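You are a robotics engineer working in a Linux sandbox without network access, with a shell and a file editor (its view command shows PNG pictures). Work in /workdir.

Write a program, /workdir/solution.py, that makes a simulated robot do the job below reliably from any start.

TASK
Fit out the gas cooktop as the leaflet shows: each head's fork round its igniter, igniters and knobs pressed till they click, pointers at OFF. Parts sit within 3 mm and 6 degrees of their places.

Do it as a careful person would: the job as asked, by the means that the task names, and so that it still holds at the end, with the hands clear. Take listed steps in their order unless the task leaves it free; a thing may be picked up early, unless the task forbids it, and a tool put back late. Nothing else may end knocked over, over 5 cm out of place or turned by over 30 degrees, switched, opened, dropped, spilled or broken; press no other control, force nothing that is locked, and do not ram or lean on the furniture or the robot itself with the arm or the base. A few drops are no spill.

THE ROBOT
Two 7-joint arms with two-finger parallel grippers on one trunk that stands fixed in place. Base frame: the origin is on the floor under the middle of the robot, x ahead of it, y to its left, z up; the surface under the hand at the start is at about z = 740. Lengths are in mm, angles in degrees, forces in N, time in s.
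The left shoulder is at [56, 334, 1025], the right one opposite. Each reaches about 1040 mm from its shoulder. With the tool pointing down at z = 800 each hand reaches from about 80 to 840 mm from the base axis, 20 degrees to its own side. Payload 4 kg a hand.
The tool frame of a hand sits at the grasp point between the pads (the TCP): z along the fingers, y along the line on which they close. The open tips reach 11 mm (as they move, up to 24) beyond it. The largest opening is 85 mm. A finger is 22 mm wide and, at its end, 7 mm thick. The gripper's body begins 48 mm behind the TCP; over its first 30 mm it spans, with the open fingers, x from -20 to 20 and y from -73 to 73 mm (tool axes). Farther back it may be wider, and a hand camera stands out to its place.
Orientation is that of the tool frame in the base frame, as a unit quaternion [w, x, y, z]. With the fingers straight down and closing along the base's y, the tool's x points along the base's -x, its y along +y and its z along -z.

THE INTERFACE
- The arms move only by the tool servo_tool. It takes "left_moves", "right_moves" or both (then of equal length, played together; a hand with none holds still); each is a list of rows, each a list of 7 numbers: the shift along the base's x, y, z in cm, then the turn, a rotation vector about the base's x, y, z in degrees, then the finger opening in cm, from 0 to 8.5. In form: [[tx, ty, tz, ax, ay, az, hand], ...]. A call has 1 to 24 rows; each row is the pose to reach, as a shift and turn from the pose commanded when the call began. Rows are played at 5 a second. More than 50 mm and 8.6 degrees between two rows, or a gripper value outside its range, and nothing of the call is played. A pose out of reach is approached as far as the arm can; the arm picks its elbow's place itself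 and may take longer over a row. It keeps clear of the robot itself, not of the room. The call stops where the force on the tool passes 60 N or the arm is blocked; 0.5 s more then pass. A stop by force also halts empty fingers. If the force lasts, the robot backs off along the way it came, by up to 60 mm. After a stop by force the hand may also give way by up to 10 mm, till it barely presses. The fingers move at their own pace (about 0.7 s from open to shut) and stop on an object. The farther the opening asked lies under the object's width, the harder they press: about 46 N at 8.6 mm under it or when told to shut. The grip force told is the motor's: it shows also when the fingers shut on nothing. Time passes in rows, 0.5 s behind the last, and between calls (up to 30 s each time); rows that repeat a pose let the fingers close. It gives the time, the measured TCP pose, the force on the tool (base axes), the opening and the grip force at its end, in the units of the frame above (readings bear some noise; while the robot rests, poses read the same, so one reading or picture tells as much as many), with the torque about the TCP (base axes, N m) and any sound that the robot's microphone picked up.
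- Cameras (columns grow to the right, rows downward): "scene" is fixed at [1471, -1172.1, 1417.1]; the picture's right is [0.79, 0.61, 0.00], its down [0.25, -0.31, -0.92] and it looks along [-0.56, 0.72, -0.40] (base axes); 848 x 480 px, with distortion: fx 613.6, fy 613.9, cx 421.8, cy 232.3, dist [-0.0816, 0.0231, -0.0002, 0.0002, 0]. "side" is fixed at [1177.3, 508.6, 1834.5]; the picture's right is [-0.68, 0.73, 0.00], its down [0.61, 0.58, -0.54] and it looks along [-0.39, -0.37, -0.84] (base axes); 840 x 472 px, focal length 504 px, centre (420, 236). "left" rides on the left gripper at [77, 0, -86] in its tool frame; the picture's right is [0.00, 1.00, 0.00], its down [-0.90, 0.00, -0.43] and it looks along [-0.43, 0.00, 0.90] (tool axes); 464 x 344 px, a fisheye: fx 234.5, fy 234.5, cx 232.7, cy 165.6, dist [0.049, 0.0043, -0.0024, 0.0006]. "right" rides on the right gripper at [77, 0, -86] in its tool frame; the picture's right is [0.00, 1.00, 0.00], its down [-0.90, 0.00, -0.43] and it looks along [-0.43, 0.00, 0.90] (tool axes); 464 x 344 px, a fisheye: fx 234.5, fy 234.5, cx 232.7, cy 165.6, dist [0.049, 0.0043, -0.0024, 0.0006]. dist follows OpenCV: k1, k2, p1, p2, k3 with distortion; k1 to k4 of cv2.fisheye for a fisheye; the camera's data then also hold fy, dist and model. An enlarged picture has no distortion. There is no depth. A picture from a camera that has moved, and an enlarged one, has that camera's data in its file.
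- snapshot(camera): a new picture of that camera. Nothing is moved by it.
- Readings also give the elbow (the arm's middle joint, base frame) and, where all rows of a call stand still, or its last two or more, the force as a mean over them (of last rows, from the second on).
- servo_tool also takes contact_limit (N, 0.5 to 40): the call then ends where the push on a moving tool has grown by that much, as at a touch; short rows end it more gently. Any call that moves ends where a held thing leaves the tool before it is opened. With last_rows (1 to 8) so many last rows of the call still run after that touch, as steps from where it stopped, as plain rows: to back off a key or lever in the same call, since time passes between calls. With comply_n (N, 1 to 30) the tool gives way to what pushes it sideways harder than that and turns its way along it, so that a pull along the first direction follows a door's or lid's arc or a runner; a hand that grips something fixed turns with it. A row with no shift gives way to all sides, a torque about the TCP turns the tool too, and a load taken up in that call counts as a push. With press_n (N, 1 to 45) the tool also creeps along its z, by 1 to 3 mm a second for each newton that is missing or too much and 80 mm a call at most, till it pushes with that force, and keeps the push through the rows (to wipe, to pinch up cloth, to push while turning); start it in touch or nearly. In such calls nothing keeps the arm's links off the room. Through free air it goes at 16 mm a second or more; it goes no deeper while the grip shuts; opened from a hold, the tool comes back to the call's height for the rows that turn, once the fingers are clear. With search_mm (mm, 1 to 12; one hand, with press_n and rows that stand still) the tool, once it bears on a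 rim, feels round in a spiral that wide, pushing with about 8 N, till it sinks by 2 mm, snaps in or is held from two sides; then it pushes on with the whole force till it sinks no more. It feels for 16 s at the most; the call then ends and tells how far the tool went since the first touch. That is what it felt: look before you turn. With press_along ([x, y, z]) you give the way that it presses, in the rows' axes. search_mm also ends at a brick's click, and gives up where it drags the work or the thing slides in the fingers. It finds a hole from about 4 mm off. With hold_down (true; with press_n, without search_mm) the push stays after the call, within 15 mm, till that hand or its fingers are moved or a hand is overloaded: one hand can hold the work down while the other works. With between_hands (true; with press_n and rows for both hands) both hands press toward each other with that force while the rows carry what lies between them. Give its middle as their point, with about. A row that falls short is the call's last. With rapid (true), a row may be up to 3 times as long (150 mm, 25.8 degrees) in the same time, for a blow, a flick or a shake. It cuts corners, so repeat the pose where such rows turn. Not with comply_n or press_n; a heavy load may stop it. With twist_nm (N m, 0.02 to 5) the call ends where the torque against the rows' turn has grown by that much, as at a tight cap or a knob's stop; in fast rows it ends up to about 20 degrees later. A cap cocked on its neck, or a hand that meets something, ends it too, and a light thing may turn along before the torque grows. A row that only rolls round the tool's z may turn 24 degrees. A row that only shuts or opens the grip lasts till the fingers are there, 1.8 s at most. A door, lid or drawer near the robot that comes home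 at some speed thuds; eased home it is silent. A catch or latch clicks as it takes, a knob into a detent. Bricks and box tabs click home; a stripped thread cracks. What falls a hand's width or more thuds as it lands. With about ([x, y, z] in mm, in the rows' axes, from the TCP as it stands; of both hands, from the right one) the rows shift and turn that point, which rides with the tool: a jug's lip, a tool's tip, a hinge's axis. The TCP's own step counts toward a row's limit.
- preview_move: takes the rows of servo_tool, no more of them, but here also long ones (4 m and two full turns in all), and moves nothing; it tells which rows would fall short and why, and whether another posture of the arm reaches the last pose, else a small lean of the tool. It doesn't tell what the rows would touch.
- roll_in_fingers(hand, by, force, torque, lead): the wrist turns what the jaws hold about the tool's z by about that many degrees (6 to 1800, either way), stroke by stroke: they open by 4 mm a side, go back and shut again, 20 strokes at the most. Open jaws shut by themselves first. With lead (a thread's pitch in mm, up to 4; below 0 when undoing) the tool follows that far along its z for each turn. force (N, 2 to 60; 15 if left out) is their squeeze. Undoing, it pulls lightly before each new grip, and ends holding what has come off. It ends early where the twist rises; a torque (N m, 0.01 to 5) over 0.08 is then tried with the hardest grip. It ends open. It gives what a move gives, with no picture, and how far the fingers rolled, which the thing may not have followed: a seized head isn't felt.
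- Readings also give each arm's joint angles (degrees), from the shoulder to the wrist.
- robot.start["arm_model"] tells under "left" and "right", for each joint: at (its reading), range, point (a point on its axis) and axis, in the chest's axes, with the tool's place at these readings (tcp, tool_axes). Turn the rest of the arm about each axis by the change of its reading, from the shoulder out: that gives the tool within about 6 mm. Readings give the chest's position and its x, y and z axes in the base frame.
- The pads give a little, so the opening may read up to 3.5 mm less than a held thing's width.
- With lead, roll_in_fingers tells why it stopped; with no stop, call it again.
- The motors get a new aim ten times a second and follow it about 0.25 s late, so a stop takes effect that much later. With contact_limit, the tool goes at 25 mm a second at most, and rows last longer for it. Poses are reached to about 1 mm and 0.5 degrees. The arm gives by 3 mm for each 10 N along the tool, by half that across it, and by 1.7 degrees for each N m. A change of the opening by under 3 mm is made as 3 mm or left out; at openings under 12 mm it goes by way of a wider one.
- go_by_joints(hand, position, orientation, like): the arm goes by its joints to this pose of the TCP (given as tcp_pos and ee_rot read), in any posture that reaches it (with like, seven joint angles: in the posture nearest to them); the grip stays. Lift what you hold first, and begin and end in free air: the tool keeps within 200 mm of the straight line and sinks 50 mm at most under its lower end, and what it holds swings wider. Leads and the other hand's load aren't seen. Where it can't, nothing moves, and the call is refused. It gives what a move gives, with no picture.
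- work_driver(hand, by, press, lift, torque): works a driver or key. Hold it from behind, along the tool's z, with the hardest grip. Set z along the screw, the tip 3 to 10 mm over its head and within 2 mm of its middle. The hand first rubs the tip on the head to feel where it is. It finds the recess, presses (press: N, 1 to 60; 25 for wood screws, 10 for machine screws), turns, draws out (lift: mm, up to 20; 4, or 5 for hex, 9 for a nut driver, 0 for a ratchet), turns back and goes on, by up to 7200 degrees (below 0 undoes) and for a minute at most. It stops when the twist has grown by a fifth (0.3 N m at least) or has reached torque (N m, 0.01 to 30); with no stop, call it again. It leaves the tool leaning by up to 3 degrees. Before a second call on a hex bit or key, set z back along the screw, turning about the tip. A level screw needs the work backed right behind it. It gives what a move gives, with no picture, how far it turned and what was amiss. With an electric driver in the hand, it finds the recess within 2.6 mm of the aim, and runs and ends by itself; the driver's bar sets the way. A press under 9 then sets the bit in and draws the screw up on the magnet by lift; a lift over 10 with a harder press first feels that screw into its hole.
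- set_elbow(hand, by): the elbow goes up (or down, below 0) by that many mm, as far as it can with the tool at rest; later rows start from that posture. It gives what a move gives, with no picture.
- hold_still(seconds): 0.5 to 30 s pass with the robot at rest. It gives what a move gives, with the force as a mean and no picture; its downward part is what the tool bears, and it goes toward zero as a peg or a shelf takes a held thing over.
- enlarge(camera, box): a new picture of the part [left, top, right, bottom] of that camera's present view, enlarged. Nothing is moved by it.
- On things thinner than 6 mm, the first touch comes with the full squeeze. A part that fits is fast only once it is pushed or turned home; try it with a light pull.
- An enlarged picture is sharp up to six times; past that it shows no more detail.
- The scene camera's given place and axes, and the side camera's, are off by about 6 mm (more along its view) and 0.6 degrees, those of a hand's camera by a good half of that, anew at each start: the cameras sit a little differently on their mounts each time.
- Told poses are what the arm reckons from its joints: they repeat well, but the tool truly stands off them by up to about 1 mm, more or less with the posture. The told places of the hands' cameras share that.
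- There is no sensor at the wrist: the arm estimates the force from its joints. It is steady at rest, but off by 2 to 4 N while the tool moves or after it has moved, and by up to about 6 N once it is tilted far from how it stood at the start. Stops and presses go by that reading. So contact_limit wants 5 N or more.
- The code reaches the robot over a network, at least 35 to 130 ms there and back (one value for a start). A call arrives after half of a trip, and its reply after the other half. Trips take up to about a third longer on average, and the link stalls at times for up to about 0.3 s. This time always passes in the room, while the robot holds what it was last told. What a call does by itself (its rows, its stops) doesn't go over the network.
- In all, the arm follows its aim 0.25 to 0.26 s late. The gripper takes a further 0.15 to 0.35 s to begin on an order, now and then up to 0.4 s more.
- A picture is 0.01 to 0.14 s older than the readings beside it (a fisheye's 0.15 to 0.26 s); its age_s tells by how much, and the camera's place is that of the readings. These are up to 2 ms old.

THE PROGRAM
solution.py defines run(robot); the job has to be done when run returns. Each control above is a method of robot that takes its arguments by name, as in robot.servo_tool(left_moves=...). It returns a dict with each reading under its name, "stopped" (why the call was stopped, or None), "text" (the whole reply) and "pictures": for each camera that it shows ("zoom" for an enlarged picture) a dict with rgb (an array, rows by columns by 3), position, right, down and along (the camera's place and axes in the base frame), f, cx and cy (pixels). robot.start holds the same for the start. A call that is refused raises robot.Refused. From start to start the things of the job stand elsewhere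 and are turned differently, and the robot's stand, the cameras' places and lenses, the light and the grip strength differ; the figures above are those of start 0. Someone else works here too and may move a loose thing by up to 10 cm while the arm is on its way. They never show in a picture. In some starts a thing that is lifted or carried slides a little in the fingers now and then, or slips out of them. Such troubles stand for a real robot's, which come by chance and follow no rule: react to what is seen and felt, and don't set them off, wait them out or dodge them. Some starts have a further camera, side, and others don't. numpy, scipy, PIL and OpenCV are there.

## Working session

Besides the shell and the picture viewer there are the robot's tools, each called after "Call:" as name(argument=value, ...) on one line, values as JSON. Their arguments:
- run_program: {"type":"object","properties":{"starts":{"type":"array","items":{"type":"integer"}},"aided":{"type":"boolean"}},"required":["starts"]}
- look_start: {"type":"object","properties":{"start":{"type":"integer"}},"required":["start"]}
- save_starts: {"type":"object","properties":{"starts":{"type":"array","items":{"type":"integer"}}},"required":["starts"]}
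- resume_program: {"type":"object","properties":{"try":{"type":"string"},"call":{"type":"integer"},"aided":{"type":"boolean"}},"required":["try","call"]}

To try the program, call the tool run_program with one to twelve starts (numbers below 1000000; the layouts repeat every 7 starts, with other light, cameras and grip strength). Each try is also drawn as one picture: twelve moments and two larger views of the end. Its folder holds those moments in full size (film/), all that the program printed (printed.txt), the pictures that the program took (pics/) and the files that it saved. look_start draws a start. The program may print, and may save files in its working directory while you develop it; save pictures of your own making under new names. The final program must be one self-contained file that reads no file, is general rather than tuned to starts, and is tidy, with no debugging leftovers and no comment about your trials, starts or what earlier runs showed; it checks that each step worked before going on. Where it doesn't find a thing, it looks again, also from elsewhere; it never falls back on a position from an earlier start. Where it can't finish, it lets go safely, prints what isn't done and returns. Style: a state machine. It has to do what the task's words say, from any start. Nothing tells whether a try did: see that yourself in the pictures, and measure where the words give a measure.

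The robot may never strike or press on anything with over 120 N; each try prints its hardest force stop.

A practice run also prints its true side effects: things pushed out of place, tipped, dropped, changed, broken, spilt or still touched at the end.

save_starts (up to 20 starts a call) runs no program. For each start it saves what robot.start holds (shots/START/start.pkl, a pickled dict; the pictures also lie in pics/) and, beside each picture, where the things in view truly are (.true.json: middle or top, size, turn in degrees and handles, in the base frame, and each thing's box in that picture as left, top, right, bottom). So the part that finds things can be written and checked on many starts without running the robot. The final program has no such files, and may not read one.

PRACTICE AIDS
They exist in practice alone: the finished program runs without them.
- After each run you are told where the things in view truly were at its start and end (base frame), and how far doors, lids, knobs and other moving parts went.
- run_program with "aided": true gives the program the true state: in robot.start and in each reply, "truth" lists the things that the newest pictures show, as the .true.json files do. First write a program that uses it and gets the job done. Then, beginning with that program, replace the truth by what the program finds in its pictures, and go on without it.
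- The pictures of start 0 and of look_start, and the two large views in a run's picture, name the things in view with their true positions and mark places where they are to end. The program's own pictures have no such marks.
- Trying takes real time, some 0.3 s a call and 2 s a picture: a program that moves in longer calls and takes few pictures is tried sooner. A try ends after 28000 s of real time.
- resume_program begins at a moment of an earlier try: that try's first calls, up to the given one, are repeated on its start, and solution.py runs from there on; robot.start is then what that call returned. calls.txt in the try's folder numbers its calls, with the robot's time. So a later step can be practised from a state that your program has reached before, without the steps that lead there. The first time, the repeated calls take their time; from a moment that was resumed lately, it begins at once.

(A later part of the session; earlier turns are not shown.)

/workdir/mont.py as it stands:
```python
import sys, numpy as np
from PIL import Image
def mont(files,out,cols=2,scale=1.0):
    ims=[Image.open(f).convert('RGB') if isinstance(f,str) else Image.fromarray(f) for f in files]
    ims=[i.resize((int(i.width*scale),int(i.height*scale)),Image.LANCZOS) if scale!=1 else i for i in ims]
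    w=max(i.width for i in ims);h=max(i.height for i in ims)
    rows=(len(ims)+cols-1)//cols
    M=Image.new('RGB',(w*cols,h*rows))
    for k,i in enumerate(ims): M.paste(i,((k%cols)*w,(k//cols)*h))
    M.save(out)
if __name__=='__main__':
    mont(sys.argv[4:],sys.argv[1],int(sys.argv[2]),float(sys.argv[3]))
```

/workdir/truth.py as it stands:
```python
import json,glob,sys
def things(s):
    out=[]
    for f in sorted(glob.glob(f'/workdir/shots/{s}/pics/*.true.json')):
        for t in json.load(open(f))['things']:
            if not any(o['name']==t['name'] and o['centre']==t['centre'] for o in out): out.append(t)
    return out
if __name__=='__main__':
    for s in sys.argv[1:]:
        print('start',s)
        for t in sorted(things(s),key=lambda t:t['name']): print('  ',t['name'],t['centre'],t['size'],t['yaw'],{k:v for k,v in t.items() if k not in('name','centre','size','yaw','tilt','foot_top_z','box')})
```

```bash
cd /workdir && cat solution.py | tail -80; ls runs; ls shots; ls start0 start0/pics
```

```text
        p,R=s.pose(h); s.goto(h,[p[0]+60,p[1],max(p[2],1080)],R)
        q7=s.last[h+'_joint angles'][6]; sg=1 if h=='left' else -1
        s.roll(h,-180*sg*np.sign(q7))
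    def cam(s,h):
        p,R=s.pose(h); Rc=np.array([[0,1,0],[-0.902,0,-0.4316],[-0.4316,0,0.902]])@R.T
        return Rc,p+R@np.array([77,0,-85.5])
    def zoom(s,h,X,rad,name=None):
        Rc,c=s.cam(h); q=Rc@(np.array(X,float)-c); uv=fish(q[None])[0]; r=234.5*rad/np.linalg.norm(q)
        box=[int(max(0,uv[0]-r)),int(max(0,uv[1]-r)),int(min(464,uv[0]+r)),int(min(344,uv[1]+r))]
        t=time.time(); o=s.r.enlarge(camera=h,box=box); p=o['pictures']['zoom']
        print('zoom',name,box,p['f'],p['cx'],p['cy'],p['rgb'].shape,'real %.1f'%(time.time()-t))
        p=dict(p); p['tcp']=s.pose(h); p['hand']=h; p['name']=name; s.log.append(p); return p
    def view(s,h,X,head,tilt,dist):
        R=tool(head,tilt); a=R@np.array([-0.28,0,0.96]); c=np.array(X,float)-a*dist
        s.goto(h,c-R@np.array([77,0,-85.5]),R)
    def save(s): pickle.dump(s.log,open('log.pkl','wb'))
def truth(robot):
    out={}
    for t in robot.start['truth']['things'] if isinstance(robot.start['truth'],dict) else robot.start['truth']:
        out.setdefault(t['name'],[]).append(t)
    return out
def unit(v): return v/np.linalg.norm(v)
def turn(v): return Rot.from_rotvec(v).as_matrix()
class Chain:
    def __init__(s,m,chest,side):
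        s.at=np.radians(m['at']); s.rng=np.radians(m['range']); s.P=np.array(m['point'])+chest; s.A=np.array([unit(np.array(a)) for a in m['axis']])
        s.tcp=np.array(m['tcp'])+chest; s.R=np.array(m['tool_axes']).T; s.side=side
    def fk(s,q):
        R=np.eye(3); t=np.zeros(3); P=[]; A=[]; Rs=Rot.from_rotvec(s.A*(q-s.at)[:,None]).as_matrix()
        for i in range(7):
            P.append(R@s.P[i]+t); A.append(R@s.A[i]); t=t+R@(s.P[i]-Rs[i]@s.P[i]); R=R@Rs[i]
        return R@s.tcp+t,R@s.R,np.array(P),np.array(A)
    def ik(s,p,R,swivel=15):
        w=p-309.5*R[:,2]; sh=s.P[1]; u=unit(w-sh); out=unit(np.cross([0,0,1.],u)); up=np.cross(u,out)
        a=np.radians(swivel)*s.side; n=np.cos(a)*out-np.sin(a)*up
        q=np.radians([-s.side*np.degrees(np.arctan2(u[1],u[0])),35,0,80,0,60,0])
        for it in range(60):
            t,B,P,A=s.fk(q); e=np.r_[p-t,300*Rot.from_matrix(R@B.T).as_rotvec(),-(P[3]-sh)@n]
            if np.abs(e).max()<.05: break
            J=np.vstack([np.cross(A,t-P).T,300*A.T,np.r_[np.cross(A[:3],P[3]-P[:3])@n,0,0,0,0]])
            d=np.linalg.solve(J.T@J+25*np.eye(7),J.T@e); q=q+d*min(1,.5/np.abs(d).max())
        q=(q+np.pi)%(2*np.pi)-np.pi
        return np.degrees(q),np.abs(e).max()
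def jgo(g,h,p,R,swivel=15):
    c=Chain(g.r.start['arm_model'][h],np.array(g.r.start['chest position']),1 if h=='left' else -1)
    q,e=c.ik(np.array(p,float),R,swivel); x=Rot.from_matrix(R).as_quat(); t=time.time()
    r=g.r.go_by_joints(hand=h,position=[float(v) for v in p],orientation=[float(x[3]),*map(float,x[:3])],like=[float(v) for v in q]); g.last=r
    print('ik',q.round(0),round(e,2)); g.say(h,[],'joints',r,t); p1,R1=g.pose(h); print('   err',(p1-p).round(2),Rot.from_matrix(R1@R.T).as_rotvec(degrees=True).round(2),r[h+'_elbow']); return r
def run(robot):
    g=Rig(robot)
    def still(h,t=0.5):
        t0=time.time(); g.last=robot.hold_still(seconds=t); g.say(h,[],'still',g.last,t0)
    def txt(r): print('TEXT',[l for l in r['text'].split('\n') if not l.startswith(('left','right','chest','t:'))],[k for k in r if not k.startswith(('left','right','chest'))], r['left_ee_rot'],r['right_ee_rot'])
    a=np.radians(90.29); c=np.array([655.9,11.8])
    def W(x,y,z): return np.array([c[0]+x*np.cos(a)-y*np.sin(a),c[1]+x*np.sin(a)+y*np.cos(a),z])
    try:
        h='left'
        jgo(g,'left',[540,380,1080],tool(0,0)); jgo(g,'right',[540,-380,1080],tool(0,0))
        g.grip(h,30)
        for X,S,head,mode in (([740,275],W(105,148,0),-20,0),([785,275],W(105,-57,0),-20,1),([695,275],W(-105,118,0),-35,2)):
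            R=tool(0,20); off=np.array([0,0,770.])-R[:,2]*18; p=np.array([*X,0])+off
            jgo(g,h,p+[0,0,100],R); g.goto(h,p+[0,0,10],R); g.goto(h,p,R,step=4,contact_limit=8); r=g.grip(h,0)
            p1,R1=g.pose(h); rel=R1.T@(np.array([*X,747])-p1)
            g.goto(h,p+[0,0,20],R,step=5);g.goto(h,p+[0,0,120],R)
            R=tool(head,20); q=S+[0,0,793.5]-R@rel
            jgo(g,h,q+[0,0,80],R); g.goto(h,q+[0,0,10],R); still(h); g.zoom(h,S+[0,0,790],70,'hover'); g.goto(h,q+[0,0,3],R)
            r=g.goto(h,q-[0,0,14],R,step=2,contact_limit=6); txt(r); print('seated z would be',q[2]-8)
            if mode==0:
                for k in range(14):
                    r=g.call(h,[[0,0,-.2,0,0,0,0]]*3); txt(r)
                    if 'click' in r['text'] or r['stopped']: break
            elif mode==1:
                for F in (10,20,30):
                    r=g.call(h,[[0,0,0,0,0,0,0]]*10,press_n=F,press_along=[0,0,-1]); txt(r)
                    if 'click' in r['text']: break
            else:
                r=g.call(h,[[0,0,0,0,0,0,0]]*5,press_n=35,press_along=[0,0,-1],search_mm=3); txt(r)
            still(h); g.zoom(h,S+[0,0,790],70,'pressed')
            txt(g.grip(h,30)); still(h); g.goto(h,q+[0,0,80],R); still(h); g.zoom(h,S+[0,0,790],50,'after')
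    finally: g.save()
002_start6
003_start1
004_start1
005_start1
006_start1
0
1
10
11
12
13
2
3
4
5
6
7
8
9
start0:
pics

start0/pics:
000_left.json
000_left.png
000_right.json
000_right.png
000_scene.json
000_scene.png
000_side.json
000_side.png
```

View /workdir/start0/pics/000_side.png

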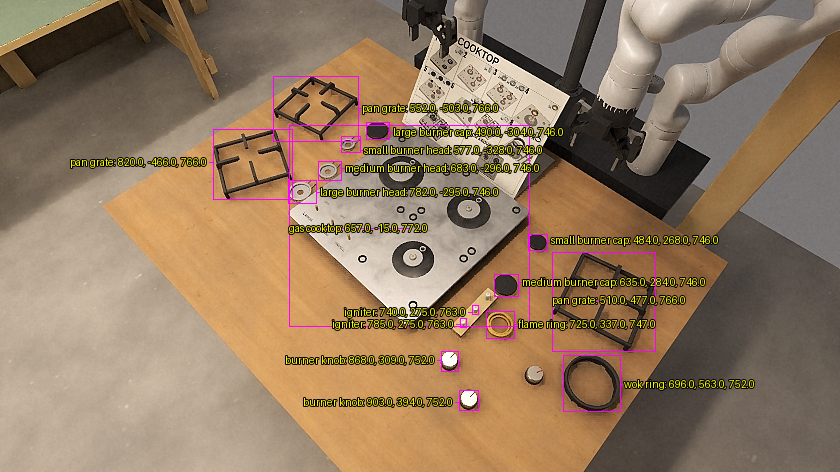

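View /workdir/start0/pics/000_scene.png

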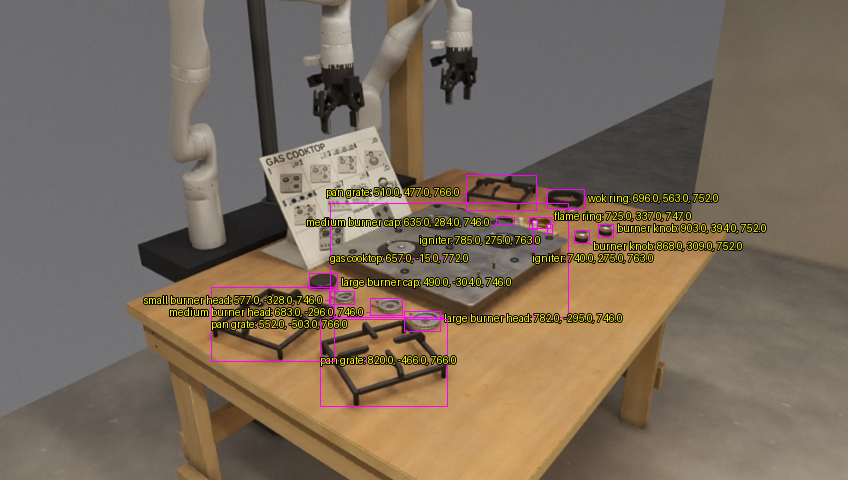

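```bash
cd /workdir && cat runs/006_start1/printed.txt | cut -c1-330 | head -70; python3 truth.py 0 1
```

```text
ik [-22.  26. -27.  69.  12.  87.  -3.] 0.02
servo left 0 joints t 9.4 pos [540.1, 380.0, 1080.0] F [0.7, -0.8, 0.9] M [0.18, -0.01, 0.03] w 85.1 0.1 q [-21.9, 25.8, -26.7, 69.7, 11.3, 86.7, -2.9] stop None [] real 4.6
   err [0.1 0.  0. ] [ 0.   -0.34 -0.23] [225.0, 402.9, 1405.0]
ik [-22.  26. -27.  69.  12.  87.  -3.] 0.02
servo right 0 joints t 17.5 pos [540.2, -380.0, 1079.4] F [-0.2, 0.9, 0.6] M [-0.31, -0.01, -0.07] w 85.1 0.1 q [-21.9, 26.3, -26.9, 69.2, 11.5, 87.3, -3.0] stop None [] real 4.5
   err [ 0.2  0.  -0.6] [0.11 0.23 0.11] [228.1, -403.9, 1403.0]
servo left 1 {} t 19.2 pos [540.0, 380.0, 1080.1] F [0.7, -0.4, 1.2] M [0.12, -0.01, 0.01] w 30.3 0.1 q [-21.9, 25.8, -26.7, 69.7, 11.3, 86.7, -2.9] stop None [] real 1.2
ik [ -4.  46. -19.  73.  23.  44. -21.] 0.01
servo left 0 joints t 22.2 pos [733.9, 275.1, 886.5] F [-0.3, -0.8, 0.4] M [0.01, -0.17, 0.08] w 30.3 0.1 q [-4.3, 46.1, -18.8, 73.0, 22.6, 44.5, -20.3] stop None [] real 1.7
   err [ 0.06  0.1  -0.41] [ 0.02  0.3  -0.11] [361.1, 357.9, 1318.1]
servo left 4 {} t 23.5 pos [733.4, 274.7, 796.6] F [-0.3, 0.2, -0.6] M [-0.02, -0.17, 0.04] w 30.3 0.0 q [-2.2, 52.4, -14.4, 78.3, 25.0, 32.0, -23.8] stop None [] real 0.8
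   err [-0.44 -0.3  -0.31] [ 0.   -0.39  0.  ]
servo left 3 {'contact_limit': 8} t 24.7 pos [733.9, 274.6, 787.8] F [0.5, 0.7, 0.9] M [-0.07, -0.06, 0.04] w 30.3 0.1 q [-2.0, 53.2, -13.9, 78.5, 25.2, 31.0, -24.1] stop None [] real 0.9
   err [ 0.06 -0.4   0.89] [ 0.   -0.39  0.  ]
servo left 1 {} t 26.0 pos [733.8, 274.8, 787.7] F [0.5, -0.4, 0.1] M [0.1, -0.16, 0.05] w 12.6 38.5 q [-2.5, 53.3, -14.5, 78.1, 24.9, 31.5, -23.6] stop None [] real 0.9
servo left 5 {} t 27.6 pos [734.1, 274.8, 807.2] F [0.2, -1.2, -0.5] M [0.17, -0.09, 0.14] w 12.6 39.3 q [-2.1, 51.6, -14.6, 77.4, 24.6, 34.0, -23.3] stop None [] real 1.3
   err [ 0.26 -0.2   0.29] [ 0.36 -0.04 -0.05]
servo left 4 {} t 28.9 pos [734.1, 275.2, 906.5] F [-0.3, 0.1, 0.2] M [0.01, -0.03, 0.08] w 12.6 39.4 q [-4.5, 44.9, -19.5, 71.6, 22.5, 47.1, -20.4] stop None [] real 1.3
   err [ 0.26  0.2  -0.41] [0.03 0.19 0.47]
ik [  3.  25. -32. 110.  33.  32. -36.] 0.0
servo left 0 joints t 31.4 pos [501.3, 117.0, 914.4] F [-0.6, -1.1, -0.1] M [0.18, -0.29, 0.16] w 12.6 38.9 q [4.0, 24.8, -31.4, 110.2, 31.9, 32.1, -35.5] stop None [] real 2.7
   err [-0.12 -0.74  0.2 ] [ 0.08  0.11 -0.22] [233.9, 324.0, 1408.2]
servo left 3 {} t 32.5 pos [500.9, 118.1, 843.8] F [-0.6, -1.0, 1.1] M [0.25, -0.22, 0.18] w 12.6 39.1 q [12.7, 30.9, -19.7, 115.6, 41.4, 19.4, -45.5] stop None [] real 1.3
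   err [-0.52  0.36 -0.4 ] [0.02 0.   0.01]
servo left 0 still t 33.6 pos [501.0, 118.4, 844.1] F [-0.6, -0.8, 1.2] M [0.22, -0.19, 0.18] w 12.6 39.0 q [12.6, 30.8, -19.7, 115.6, 41.4, 19.5, -45.4] stop None [] real 1.0
zoom hover [133, 95, 332, 294] 471.2 232.4 159.0 (464, 464, 3) real 0.6
servo left 2 {} t 34.6 pos [501.9, 117.8, 837.2] F [-1.4, -1.2, 0.4] M [0.32, -0.37, 0.28] w 12.6 38.5 q [13.7, 31.6, -18.3, 115.7, 42.2, 18.3, -46.4] stop None [] real 0.8
   err [ 0.48  0.06 -0.  ] [0.02 0.   0.01]
servo left 9 {'contact_limit': 6} t 36.1 pos [502.5, 118.3, 834.3] F [-1.2, -1.3, 0.8] M [0.31, -0.36, 0.27] w 12.6 39.3 q [14.1, 31.9, -17.7, 115.8, 42.5, 17.7, -46.6] stop stopped in row 4 (left hand): the force on the tool changed by as much as was asked; the commanded pose now lies on the row's line, as far along as the tool
   err [ 1.08  0.56 14.1 ] [0.02 0.   0.01]
TEXT ["stopped in row 4 (left hand): the force on the tool changed by as much as was asked; the commanded pose now lies on the row's line, as far along as the tool got"] ['stopped', 'text', 't', 'stopped in row 4 (left hand)', 'truth', 'pictures'] [0.03, 0.97, -0.171, 0.171] [-0.001, 1.0, 0.001, -0.002]
seated z would be 826.20196263307
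servo left 3 {} t 37.2 pos [502.1, 118.2, 834.3] F [-0.9, 0.6, 3.9] M [0.35, -0.38, 0.27] w 12.6 38.4 q [14.7, 31.8, -17.1, 116.0, 42.7, 17.5, -47.2] stop None [] real 1.2
TEXT [] ['stopped', 'text', 't', 'truth', 'pictures'] [0.029, 0.97, -0.171, 0.173] [-0.001, 1.0, 0.001, -0.002]
servo left 3 {} t 38.4 pos [501.7, 118.8, 833.5] F [-2.1, 0.9, 7.1] M [0.37, -0.29, 0.29] w 12.6 39.1 q [14.7, 31.9, -17.0, 116.1, 42.8, 17.4, -47.1] stop None [] real 1.3
TEXT [] ['stopped', 'text', 't', 'truth', 'pictures'] [0.029, 0.97, -0.171, 0.172] [-0.001, 1.0, 0.001, -0.002]
servo left 3 {} t 39.5 pos [501.7, 118.7, 833.5] F [-3.1, 2.1, 10.3] M [0.43, -0.28, 0.3] w 12.6 38.7 q [15.0, 31.8, -16.8, 116.1, 42.9, 17.3, -47.3] stop None [] real 1.1
TEXT [] ['stopped', 'text', 't', 'truth', 'pictures'] [0.028, 0.97, -0.171, 0.173] [-0.001, 1.0, 0.001, -0.002]
servo left 3 {} t 40.7 pos [501.9, 119.5, 827.3] F [-0.8, 2.6, 4.5] M [0.17, -0.34, 0.14] w 12.6 38.5 q [15.2, 32.5, -16.1, 116.3, 43.2, 16.4, -47.6] stop None [] real 1.3
TEXT ['heard: snap'] ['stopped', 'text', 't', 'heard', 'truth', 'pictures'] [0.03, 0.97, -0.169, 0.171] [-0.001, 1.0, 0.001, -0.002]
servo left 3 {} t 41.8 pos [501.9, 119.5, 827.2] F [-1.7, 2.5, 7.0] M [0.15, -0.41, 0.16] w 12.6 38.5 q [15.7, 32.4, -15.5, 116.5, 43.5, 15.9, -48.1] stop None [] real 1.5
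TEXT [] ['stopped', 'text', 't', 'truth', 'pictures'] [0.03, 0.97, -0.168, 0.173] [-0.001, 1.0, 0.001, -0.002]
servo left 3 {} t 43.0 pos [501.8, 119.5, 827.2] F [-3.0, 3.1, 11.5] M [0.19, -0.35, 0.18] w 12.6 38.9 q [15.9, 32.4, -15.3, 116.6, 43.6, 15.8, -48.3] stop None [] real 1.4
TEXT [] ['stopped', 'text', 't', 'truth', 'pictures'] [0.03, 0.97, -0.168, 0.174] [-0.001, 1.0, 0.001, -0.002]
servo left 3 {} t 44.1 pos [501.8, 119.5, 827.2] F [-4.1, 3.8, 15.3] M [0.2, -0.36, 0.14] w 12.6 38.6 q [16.0, 32.4, -15.1, 116.7, 43.7, 15.7, -48.4] stop None [] real 1.4
TEXT [] ['stopped', 'text', 't', 'truth', 'pictures'] [0.029, 0.97, -0.168, 0.174] [-0.001, 1.0, 0.001, -0.001]
servo left 3 {} t 45.3 pos [501.7, 119.5, 827.2] F [-5.3, 4.3, 19.0] M [0.23, -0.36, 0.15] w 12.6 38.4 q [16.3, 32.3, -14.7, 116.8, 43.8, 15.4, -48.6] stop None [] real 1.4
TEXT [] ['stopped', 'text', 't', 'truth', 'pictures'] [0.029, 0.97, -0.168, 0.175] [-0.001, 1.0, 0.001, -0.001]
servo left 3 {} t 46.5 pos [501.7, 119.5, 827.2] F [-6.3, 5.0, 22.7] M [0.27, -0.34, 0.15] w 12.6 38.9 q [16.5, 32.3, -14.5, 116.8, 43.9, 15.4, -48.8] stop None [] real 1.4
TEXT [] ['stopped', 'text', 't', 'truth', 'pictures'] [0.029, 0.969, -0.169, 0.176] [-0.001, 1.0, 0.001, -0.001]
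servo left 3 {} t 47.6 pos [501.7, 119.5, 827.1] F [-7.6, 5.7, 26.5] M [0.28, -0.35, 0.15] w 12.6 39.0 q [16.9, 32.2, -14.1, 117.0, 44.2, 15.0, -49.1] stop None [] real 1.5
TEXT [] ['stopped', 'text', 't', 'truth', 'pictures'] [0.028, 0.969, -0.169, 0.178] [-0.001, 1.0, 0.001, -0.001]
servo left 3 {} t 48.8 pos [501.7, 119.5, 826.8] F [-8.5, 6.5, 29.6] M [0.28, -0.34, 0.15] w 12.6 38.6 q [17.2, 32.2, -13.7, 117.1, 44.4, 14.7, -49.3] stop None [] real 1.2
TEXT [] ['stopped', 'text', 't', 'truth', 'pictures'] [0.028, 0.969, -0.169, 0.178] [-0.001, 1.0, 0.001, -0.001]
servo left 3 {} t 49.9 pos [502.2, 119.2, 825.7] F [-8.9, 6.7, 29.8] M [0.25, -0.39, 0.2] w 12.6 38.8 q [17.5, 32.4, -13.3, 117.2, 44.5, 14.3, -49.5] stop None [] real 1.2
TEXT [] ['stopped', 'text', 't', 'truth', 'pictures'] [0.029, 0.969, -0.169, 0.178] [-0.001, 1.0, 0.001, -0.001]
servo left 3 {} t 51.1 pos [502.7, 119.3, 824.4] F [-7.8, 6.7, 30.7] M [0.26, -0.47, 0.2] w 12.6 38.9 q [18.0, 32.5, -12.6, 117.3, 44.7, 13.9, -49.8] stop None [] real 1.3
TEXT [] ['stopped', 'text', 't', 'truth', 'pictures'] [0.029, 0.969, -0.168, 0.18] [-0.001, 1.0, 0.001, -0.001]
servo left 3 {} t 52.2 pos [502.7, 119.0, 823.8] F [-8.1, 7.1, 33.7] M [0.28, -0.46, 0.23] w 12.6 38.6 q [18.3, 32.5, -12.2, 117.4, 44.9, 13.6, -50.1] stop None [] real 1.4
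TEXT [] ['stopped', 'text', 't', 'truth', 'pictures'] [0.029, 0.969, -0.168, 0.181] [-0.001, 1.0, 0.001, -0.001]
servo left 0 still t 53.3 pos [502.7, 119.0, 823.8] F [-8.1, 6.7, 33.7] M [0.34, -0.45, 0.22] w 12.6 39.0 q [18.2, 32.5, -12.3, 117.3, 44.9, 13.7, -50.0] stop None [] real 1.5
zoom pressed [122, 92, 347, 317] 393.0 227.4 143.4 (464, 464, 3) real 0.5
servo left 1 {} t 55.4 pos [502.7, 119.0, 823.8] F [-1.1, -0.9, 0.0] M [0.17, -0.46, 0.2] w 30.0 0.0 q [18.4, 32.4, -12.0, 117.5, 44.8, 13.4, -49.9] stop None [] real 1.8
TEXT [] ['stopped', 'text', 't', 'truth', 'pictures'] [0.029, 0.969, -0.169, 0.18] [-0.001, 1.0, 0.001, -0.002]
servo left 0 still t 56.4 pos [502.7, 119.1, 823.8] F [-1.1, -0.8, 0.2] M [0.16, -0.43, 0.19] w 30.0 0.1 q [18.4, 32.4, -12.0, 117.5, 44.8, 13.4, -49.9] stop None [] real 0.5
servo left 4 {} t 57.8 pos [499.8, 116.7, 897.0] F [0.2, -0.4, 0.4] M [0.03, -0.11, 0.16] w 30.0 0.1 q [5.3, 26.5, -29.4, 111.1, 32.2, 29.9, -35.8] stop None [] real 0.7
   err [ -1.62  -1.04 -17.2 ] [-0.14  0.97 -0.17]
servo left 0 still t 58.8 pos [499.8, 116.6, 896.5] F [0.3, -0.3, 0.5] M [0.03, -0.1, 0.15] w 30.0 0.0 q [5.3, 26.5, -29.4, 111.1, 32.2, 29.9, -35.8] stop None [] real 0.8
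zoom after [175, 125, 283, 234] 962.7 248.2 171.0 (464, 464, 3) real 0.5
ik [ -3.  52. -17.  61.  20.  50. -17.] 0.01
start 0
   burner knob [868.0, 309.0, 752.0] [38.0, 38.0, 25.0] 93.0 {}
   burner knob [903.0, 394.0, 752.0] [38.0, 38.0, 25.0] 86.0 {}
   flame ring [725.0, 337.0, 747.0] [62.0, 62.0, 14.0] 86.0 {}
   gas cooktop [657.0, -15.0, 772.0] [440.0, 440.0, 64.0] 88.0 {}
   igniter [785.0, 275.0, 763.0] [12.0, 12.0, 33.0] 90.0 {}
   igniter [740.0, 275.0, 763.0] [12.0, 12.0, 33.0] 90.0 {}
   large burner cap [490.0, -304.0, 746.0] [66.0, 66.0, 13.0] 82.0 {}
   large burner head [782.0, -295.0, 746.0] [62.0, 79.0, 12.0] 94.0 {}
   medium burner cap [635.0, 284.0, 746.0] [56.0, 56.0, 13.0] 75.0 {}
   medium burner head [683.0, -296.0, 746.0] [52.0, 69.0, 12.0] 101.0 {}
   pan grate [820.0, -466.0, 766.0] [181.0, 181.0, 52.0] 65.0 {}
   pan grate [552.0, -503.0, 766.0] [181.0, 181.0, 52.0] 100.0 {}
   pan grate [510.0, 477.0, 766.0] [181.0, 181.0, 52.0] 102.0 {}
   small burner cap [484.0, 268.0, 746.0] [46.0, 46.0, 13.0] 57.0 {}
   small burner head [577.0, -328.0, 746.0] [42.0, 59.0, 12.0] 95.0 {}
   wok ring [696.0, 563.0, 752.0] [116.0, 116.0, 24.0] 89.0 {}
start 1
   burner knob [909.0, 331.0, 752.0] [38.0, 38.0, 25.0] 88.0 {}
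   burner knob [786.0, 337.0, 752.0] [38.0, 38.0, 25.0] 92.0 {}
   flame ring [693.0, 380.0, 747.0] [62.0, 62.0, 14.0] 97.0 {}
   gas cooktop [655.0, 12.0, 772.0] [440.0, 440.0, 64.0] 90.0 {}
   igniter [785.0, 275.0, 763.0] [12.0, 12.0, 33.0] 90.0 {}
   igniter [740.0, 275.0, 763.0] [12.0, 12.0, 33.0] 90.0 {}
   large burner cap [412.0, -279.0, 746.0] [66.0, 66.0, 13.0] 80.0 {}
   large burner head [805.0, -306.0, 746.0] [62.0, 79.0, 12.0] 78.0 {}
   medium burner cap [608.0, 322.0, 746.0] [56.0, 56.0, 13.0] 74.0 {}
   medium burner head [682.0, -275.0, 746.0] [52.0, 69.0, 12.0] 87.0 {}
   pan grate [769.0, -488.0, 766.0] [181.0, 181.0, 52.0] 79.0 {}
   pan grate [478.0, -460.0, 766.0] [181.0, 181.0, 52.0] 98.0 {}
   pan grate [450.0, 458.0, 766.0] [181.0, 181.0, 52.0] 90.0 {}
   small burner cap [514.0, 290.0, 746.0] [46.0, 46.0, 13.0] 106.0 {}
   small burner head [581.0, -260.0, 746.0] [42.0, 59.0, 12.0] 95.0 {}
   wok ring [664.0, 495.0, 752.0] [116.0, 116.0, 24.0] 85.0 {}
```

```bash
cd /workdir && python3 -c "
import pickle
from mont import mont
for n in ('003','004','005','006'):
    L=pickle.load(open(f'runs/{n}_start1/log.pkl','rb'))
    print(n,[(i,p['name'],p['hand'],round(p['f'])) for i,p in enumerate(L)])
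L=pickle.load(open('runs/004_start1/log.pkl','rb'))
mont([p['rgb'] for p in L[:20]],'v/a.png',5,0.8)
"; cat ba4.py
```

```text
003 [(0, 'rack', 'left', 799), (1, 'flame', 'left', 1316), (2, 'knob', 'left', 1598), (3, 'flame2', 'left', 1129), (4, 'cap', 'left', 1592), (5, 'wok', 'left', 733), (6, 'wok2', 'left', 708), (7, 'grate', 'left', 534), (8, 'medium', 'left', 451), (9, 'medium_z', 'left', 1349), (10, 'small', 'left', 448), (11, 'small_z', 'left', 1328), (12, 'mhead', 'right', 963), (13, 'shead', 'right', 1135), (14, 'lhead', 'right', 880), (15, 'spindles', 'right', 560), (16, 'spindle', 'right', 1731), (17, 'large', 'right', 452), (18, 'large_z', 'right', 1217)]
from ba2 import *
G=pickle.load(open('G2.pkl','rb'))
def cal(p):
    h=p['hand'][0]; return corrected(p,np.array([G[h+str(k)]*(1 if k<3 else np.pi/180) for k in range(6)]))
def loc(X):
    a=np.radians(G['yaw']); d=X-[G['cx'],G['cy'],G['z0']]; return np.round([d[0]*np.cos(a)+d[1]*np.sin(a)-.33,-d[0]*np.sin(a)+d[1]*np.cos(a)-.33,d[2]],2)
if __name__=='__main__':
  for a,b in ((41,42),(44,45),(47,48),(26,27),(29,30),(32,33),(8,9),(17,18)):
    A,B=L[a],L[b]; k=B['f']/A['f']; M=np.array([[1/k,0,A['cx']-B['cx']/k],[0,1/k,A['cy']-B['cy']/k]])
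    w=cv2.warpAffine(A['rgb'][...,1].astype(np.float32),M,(464,464),flags=cv2.INTER_CUBIC|cv2.WARP_INVERSE_MAP)
    t=cv2.GaussianBlur(B['rgb'][...,1].astype(np.float32),(0,0),k*.8)
    _,m=cv2.findTransformECC(t,w,np.eye(2,3,dtype=np.float32),cv2.MOTION_TRANSLATION); print(round(k,2),(m[:,2]/(k-1)).round(2))
  def blob(p,uv):
    r=int(p['f']/90); u,v=int(uv[0]),int(uv[1]); pa=p['rgb'][max(0,v-r):v+r+1,u-r:u+r+1].astype(float)
    return uv
  obs={0:[(4,(373.5,259.5)),(23,(321.5,119)),(26,(402.5,163.5))],1:[(4,(226.5,219)),(23,(229.5,250)),(26,(226.5,88.5)),(20,(133,46)),(5,(208,164))],2:[(4,(80.5,180.5)),(23,(141,374)),(26,(45,14.5))]}
  for k,o in obs.items():
    print(k,loc(tri([(camv(G,i),uv) for i,uv in o])),[loc(onz(camv(G,i),uv,804)[0])[:2].tolist() for i,uv in o])
  def grid(p,x,y,r,z):
    im=ortho(cal(p),x-r,x+r,y-r,y+r,z,r/232); return im
  def profile(p,x,y,z,r0,rmax):
    q=cal(p); prep(q)
    for w in (12,5,3):
        P,T=circ(x,y,z,r0); uv,n=normals(q,P,T); m,ok=search(q,uv,n,w); X=onz(q,m[ok],z)
        s=least_squares(lambda a:np.hypot(X[:,0]-a[0],X[:,1]-a[1])-a[2],[x,y,r0],loss='cauchy',f_scale=.2); x,y,r0=s.x
    rs=np.arange(0,rmax,.05); a=np.linspace(0,2*np.pi,90,endpoint=False)
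    X=np.stack([x+rs[None]*np.cos(a)[:,None],y+rs[None]*np.sin(a)[:,None],np.full((90,len(rs)),z)],-1)
    uv=project(q,X.reshape(-1,3)).reshape(90,-1,2).astype(np.float32); v=cv2.remap(q['L'],uv[...,0],uv[...,1],cv2.INTER_CUBIC)
    g=np.median(np.linalg.norm(v[:,4:]-v[:,:-4],axis=2),0); pk=[(round(float(rs[i+2]),2),round(float(g[i]),0)) for i in range(3,len(g)-3) if g[i]==g[i-3:i+4].max() and g[i]>4]
    print(p['name'],np.round([x,y,r0],2),pk)
  profile(L[12],682,-275,752,25.5,30); profile(L[1],693,380,754,30.5,34); profile(L[2],786,337,765,16.5,22); profile(L[20],786,337,765,16.5,22); profile(L[5],664,495,764,57,62);  profile(L[4],608,322,753,27,32); profile(L[0],740,275,775,6,8);profile(L[19],785,275,775,4.5,8)
  profile(L[13],581,-260,752,20.5,30)Traceback (most recent call last):
  File "<string>", line 6, in <module>
    print(n,[(i,p['name'],p['hand'],round(p['f'])) for i,p in enumerate(L)])
                          ~^^^^^^^^
KeyError: 'hand'
```

View /workdir/v/a.png

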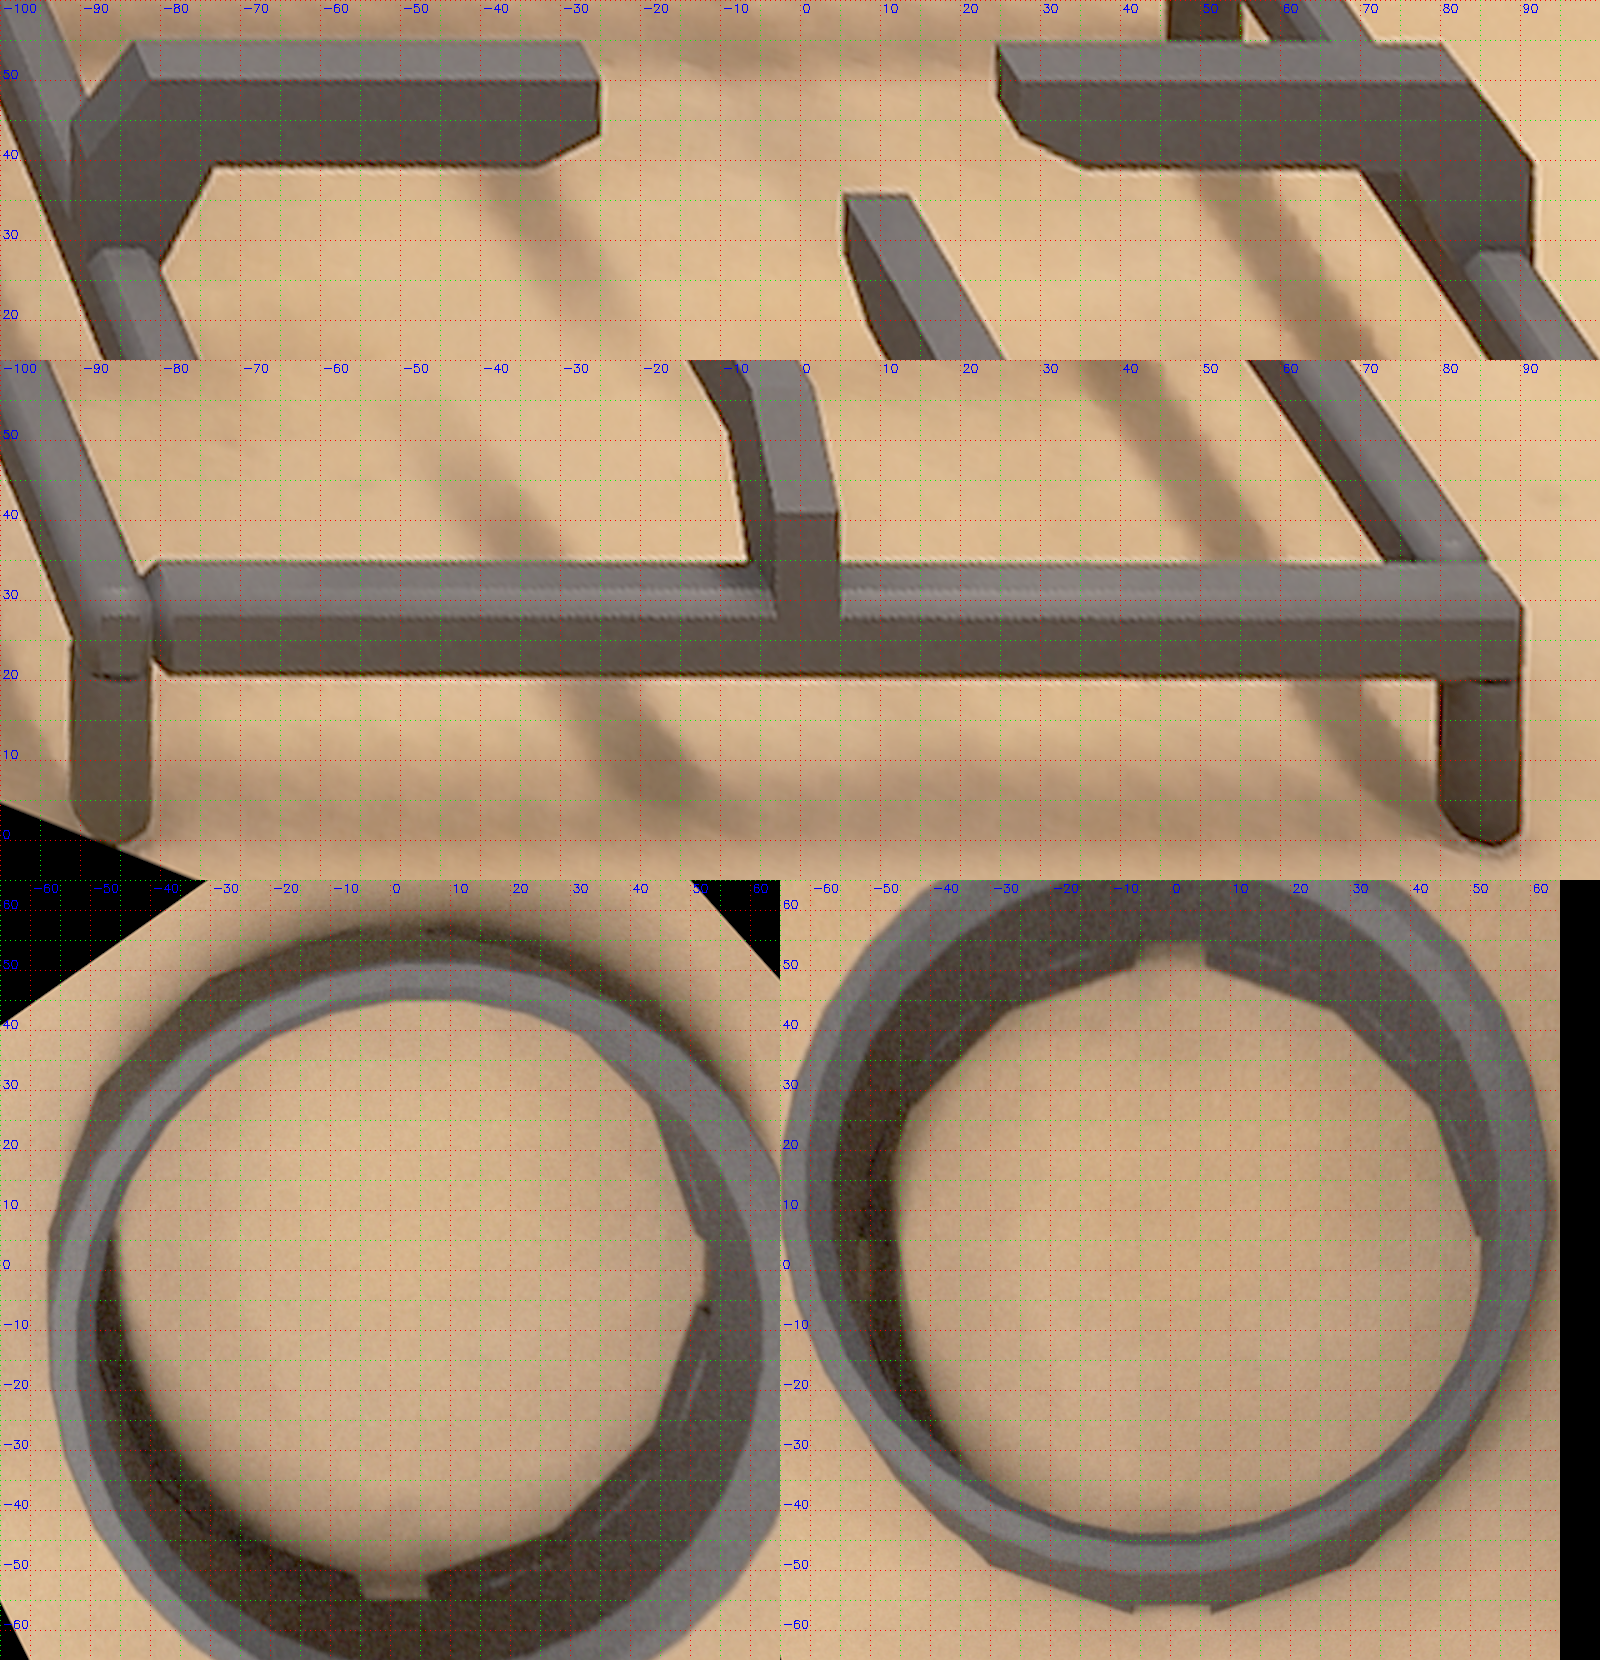

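```bash
cd /workdir && python3 -c "
import pickle
from mont import mont
for n in ('003','004','005','006'):
    L=pickle.load(open(f'runs/{n}_start1/log.pkl','rb'))
    print(n,[(i,p.get('name'),p.get('hand','')[:1],round(p['f'])) for i,p in enumerate(L)])
L=pickle.load(open('runs/003_start1/log.pkl','rb'))
mont([p['rgb'] for p in L[:20]],'v/a.png',5,0.8)
L=pickle.load(open('runs/005_start1/log.pkl','rb'))
mont([p['rgb'] for p in L[:30]],'v/b.png',6,0.7)
"
```

```text
003 [(0, 'rack', 'l', 799), (1, 'flame', 'l', 1316), (2, 'knob', 'l', 1598), (3, 'flame2', 'l', 1129), (4, 'cap', 'l', 1592), (5, 'wok', 'l', 733), (6, 'wok2', 'l', 708), (7, 'grate', 'l', 534), (8, 'medium', 'l', 451), (9, 'medium_z', 'l', 1349), (10, 'small', 'l', 448), (11, 'small_z', 'l', 1328), (12, 'mhead', 'r', 963), (13, 'shead', 'r', 1135), (14, 'lhead', 'r', 880), (15, 'spindles', 'r', 560), (16, 'spindle', 'r', 1731), (17, 'large', 'r', 452), (18, 'large_z', 'r', 1217)]
004 [(0, 'ign', 'l', 1731), (1, 'knob', 'l', 1616), (2, 'flame', 'l', 910), (3, 'wok', 'l', 702), (4, 'small', 'l', 897), (5, 'socket', 'l', 1731), (6, 'cup', 'l', 1731), (7, 'cal', 'l', 286), (8, 'cal_m', 'l', 1159), (9, 'cal_s', 'l', 1060), (10, 'cal', 'l', 286), (11, 'cal_m', 'l', 1229), (12, 'cal_s', 'l', 967), (13, 'cal', 'l', 285), (14, 'cal_m', 'l', 1209), (15, 'cal_s', 'l', 996), (16, 'grate_l', 'l', 656), (17, 'grate', 'r', 303), (18, 'grate_z', 'r', 1108), (19, 'grate_c', 'r', 1610), (20, 'mhead', 'r', 1058), (21, 'spindle', 'r', 1731), (22, 'cal', 'r', 286), (23, 'cal_l', 'r', 1144), (24, 'cal_k', 'r', 695), (25, 'cal', 'r', 285), (26, 'cal_l', 'r', 1161), (27, 'cal_k', 'r', 837), (28, 'cal', 'r', 286), (29, 'cal_l', 'r', 1138), (30, 'cal_k', 'r', 682), (31, 'scene', '', 7330), (32, 'scene', '', 2460), (33, 'scene', '',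 5823), (34, 'scene', '', 7146), (35, 'scene', '', 7224), (36, 'scene', '', 7649)]
005 [(0, 'w', 'l', 229), (1, 'n', 'l', 1004), (2, 'n', 'l', 1731), (3, 'w', 'l', 229), (4, 'n', 'l', 1004), (5, 'n', 'l', 1731), (6, 'raw', 'l', 234), (7, 'fing85', 'l', 251), (8, 'fing60', 'l', 251), (9, 'fing40', 'l', 251), (10, 'fing20', 'l', 251), (11, 'fing0', 'l', 251), (12, 'ign_grip', 'l', 557), (13, 'ign_held', 'l', 557), (14, 'ign_under', 'r', 1180), (15, 'ign_underw', 'r', 481), (16, 'knob_grip', 'l', 538), (17, 'knob_held', 'l', 537), (18, 'knob_under', 'r', 1180), (19, 'knob_underw', 'r', 482), (20, 'cap_grip', 'l', 544), (21, 'cap_held', 'l', 537), (22, 'cap_under', 'r', 1164), (23, 'cap_underw', 'r', 484)]
006 [(0, 'hover', 'l', 471), (1, 'pressed', 'l', 393), (2, 'after', 'l', 963), (3, 'hover', 'l', 470), (4, 'pressed', 'l', 386), (5, 'after', 'l', 931), (6, 'hover', 'l', 466), (7, 'pressed', 'l', 404), (8, 'after', 'l', 1044)]
```

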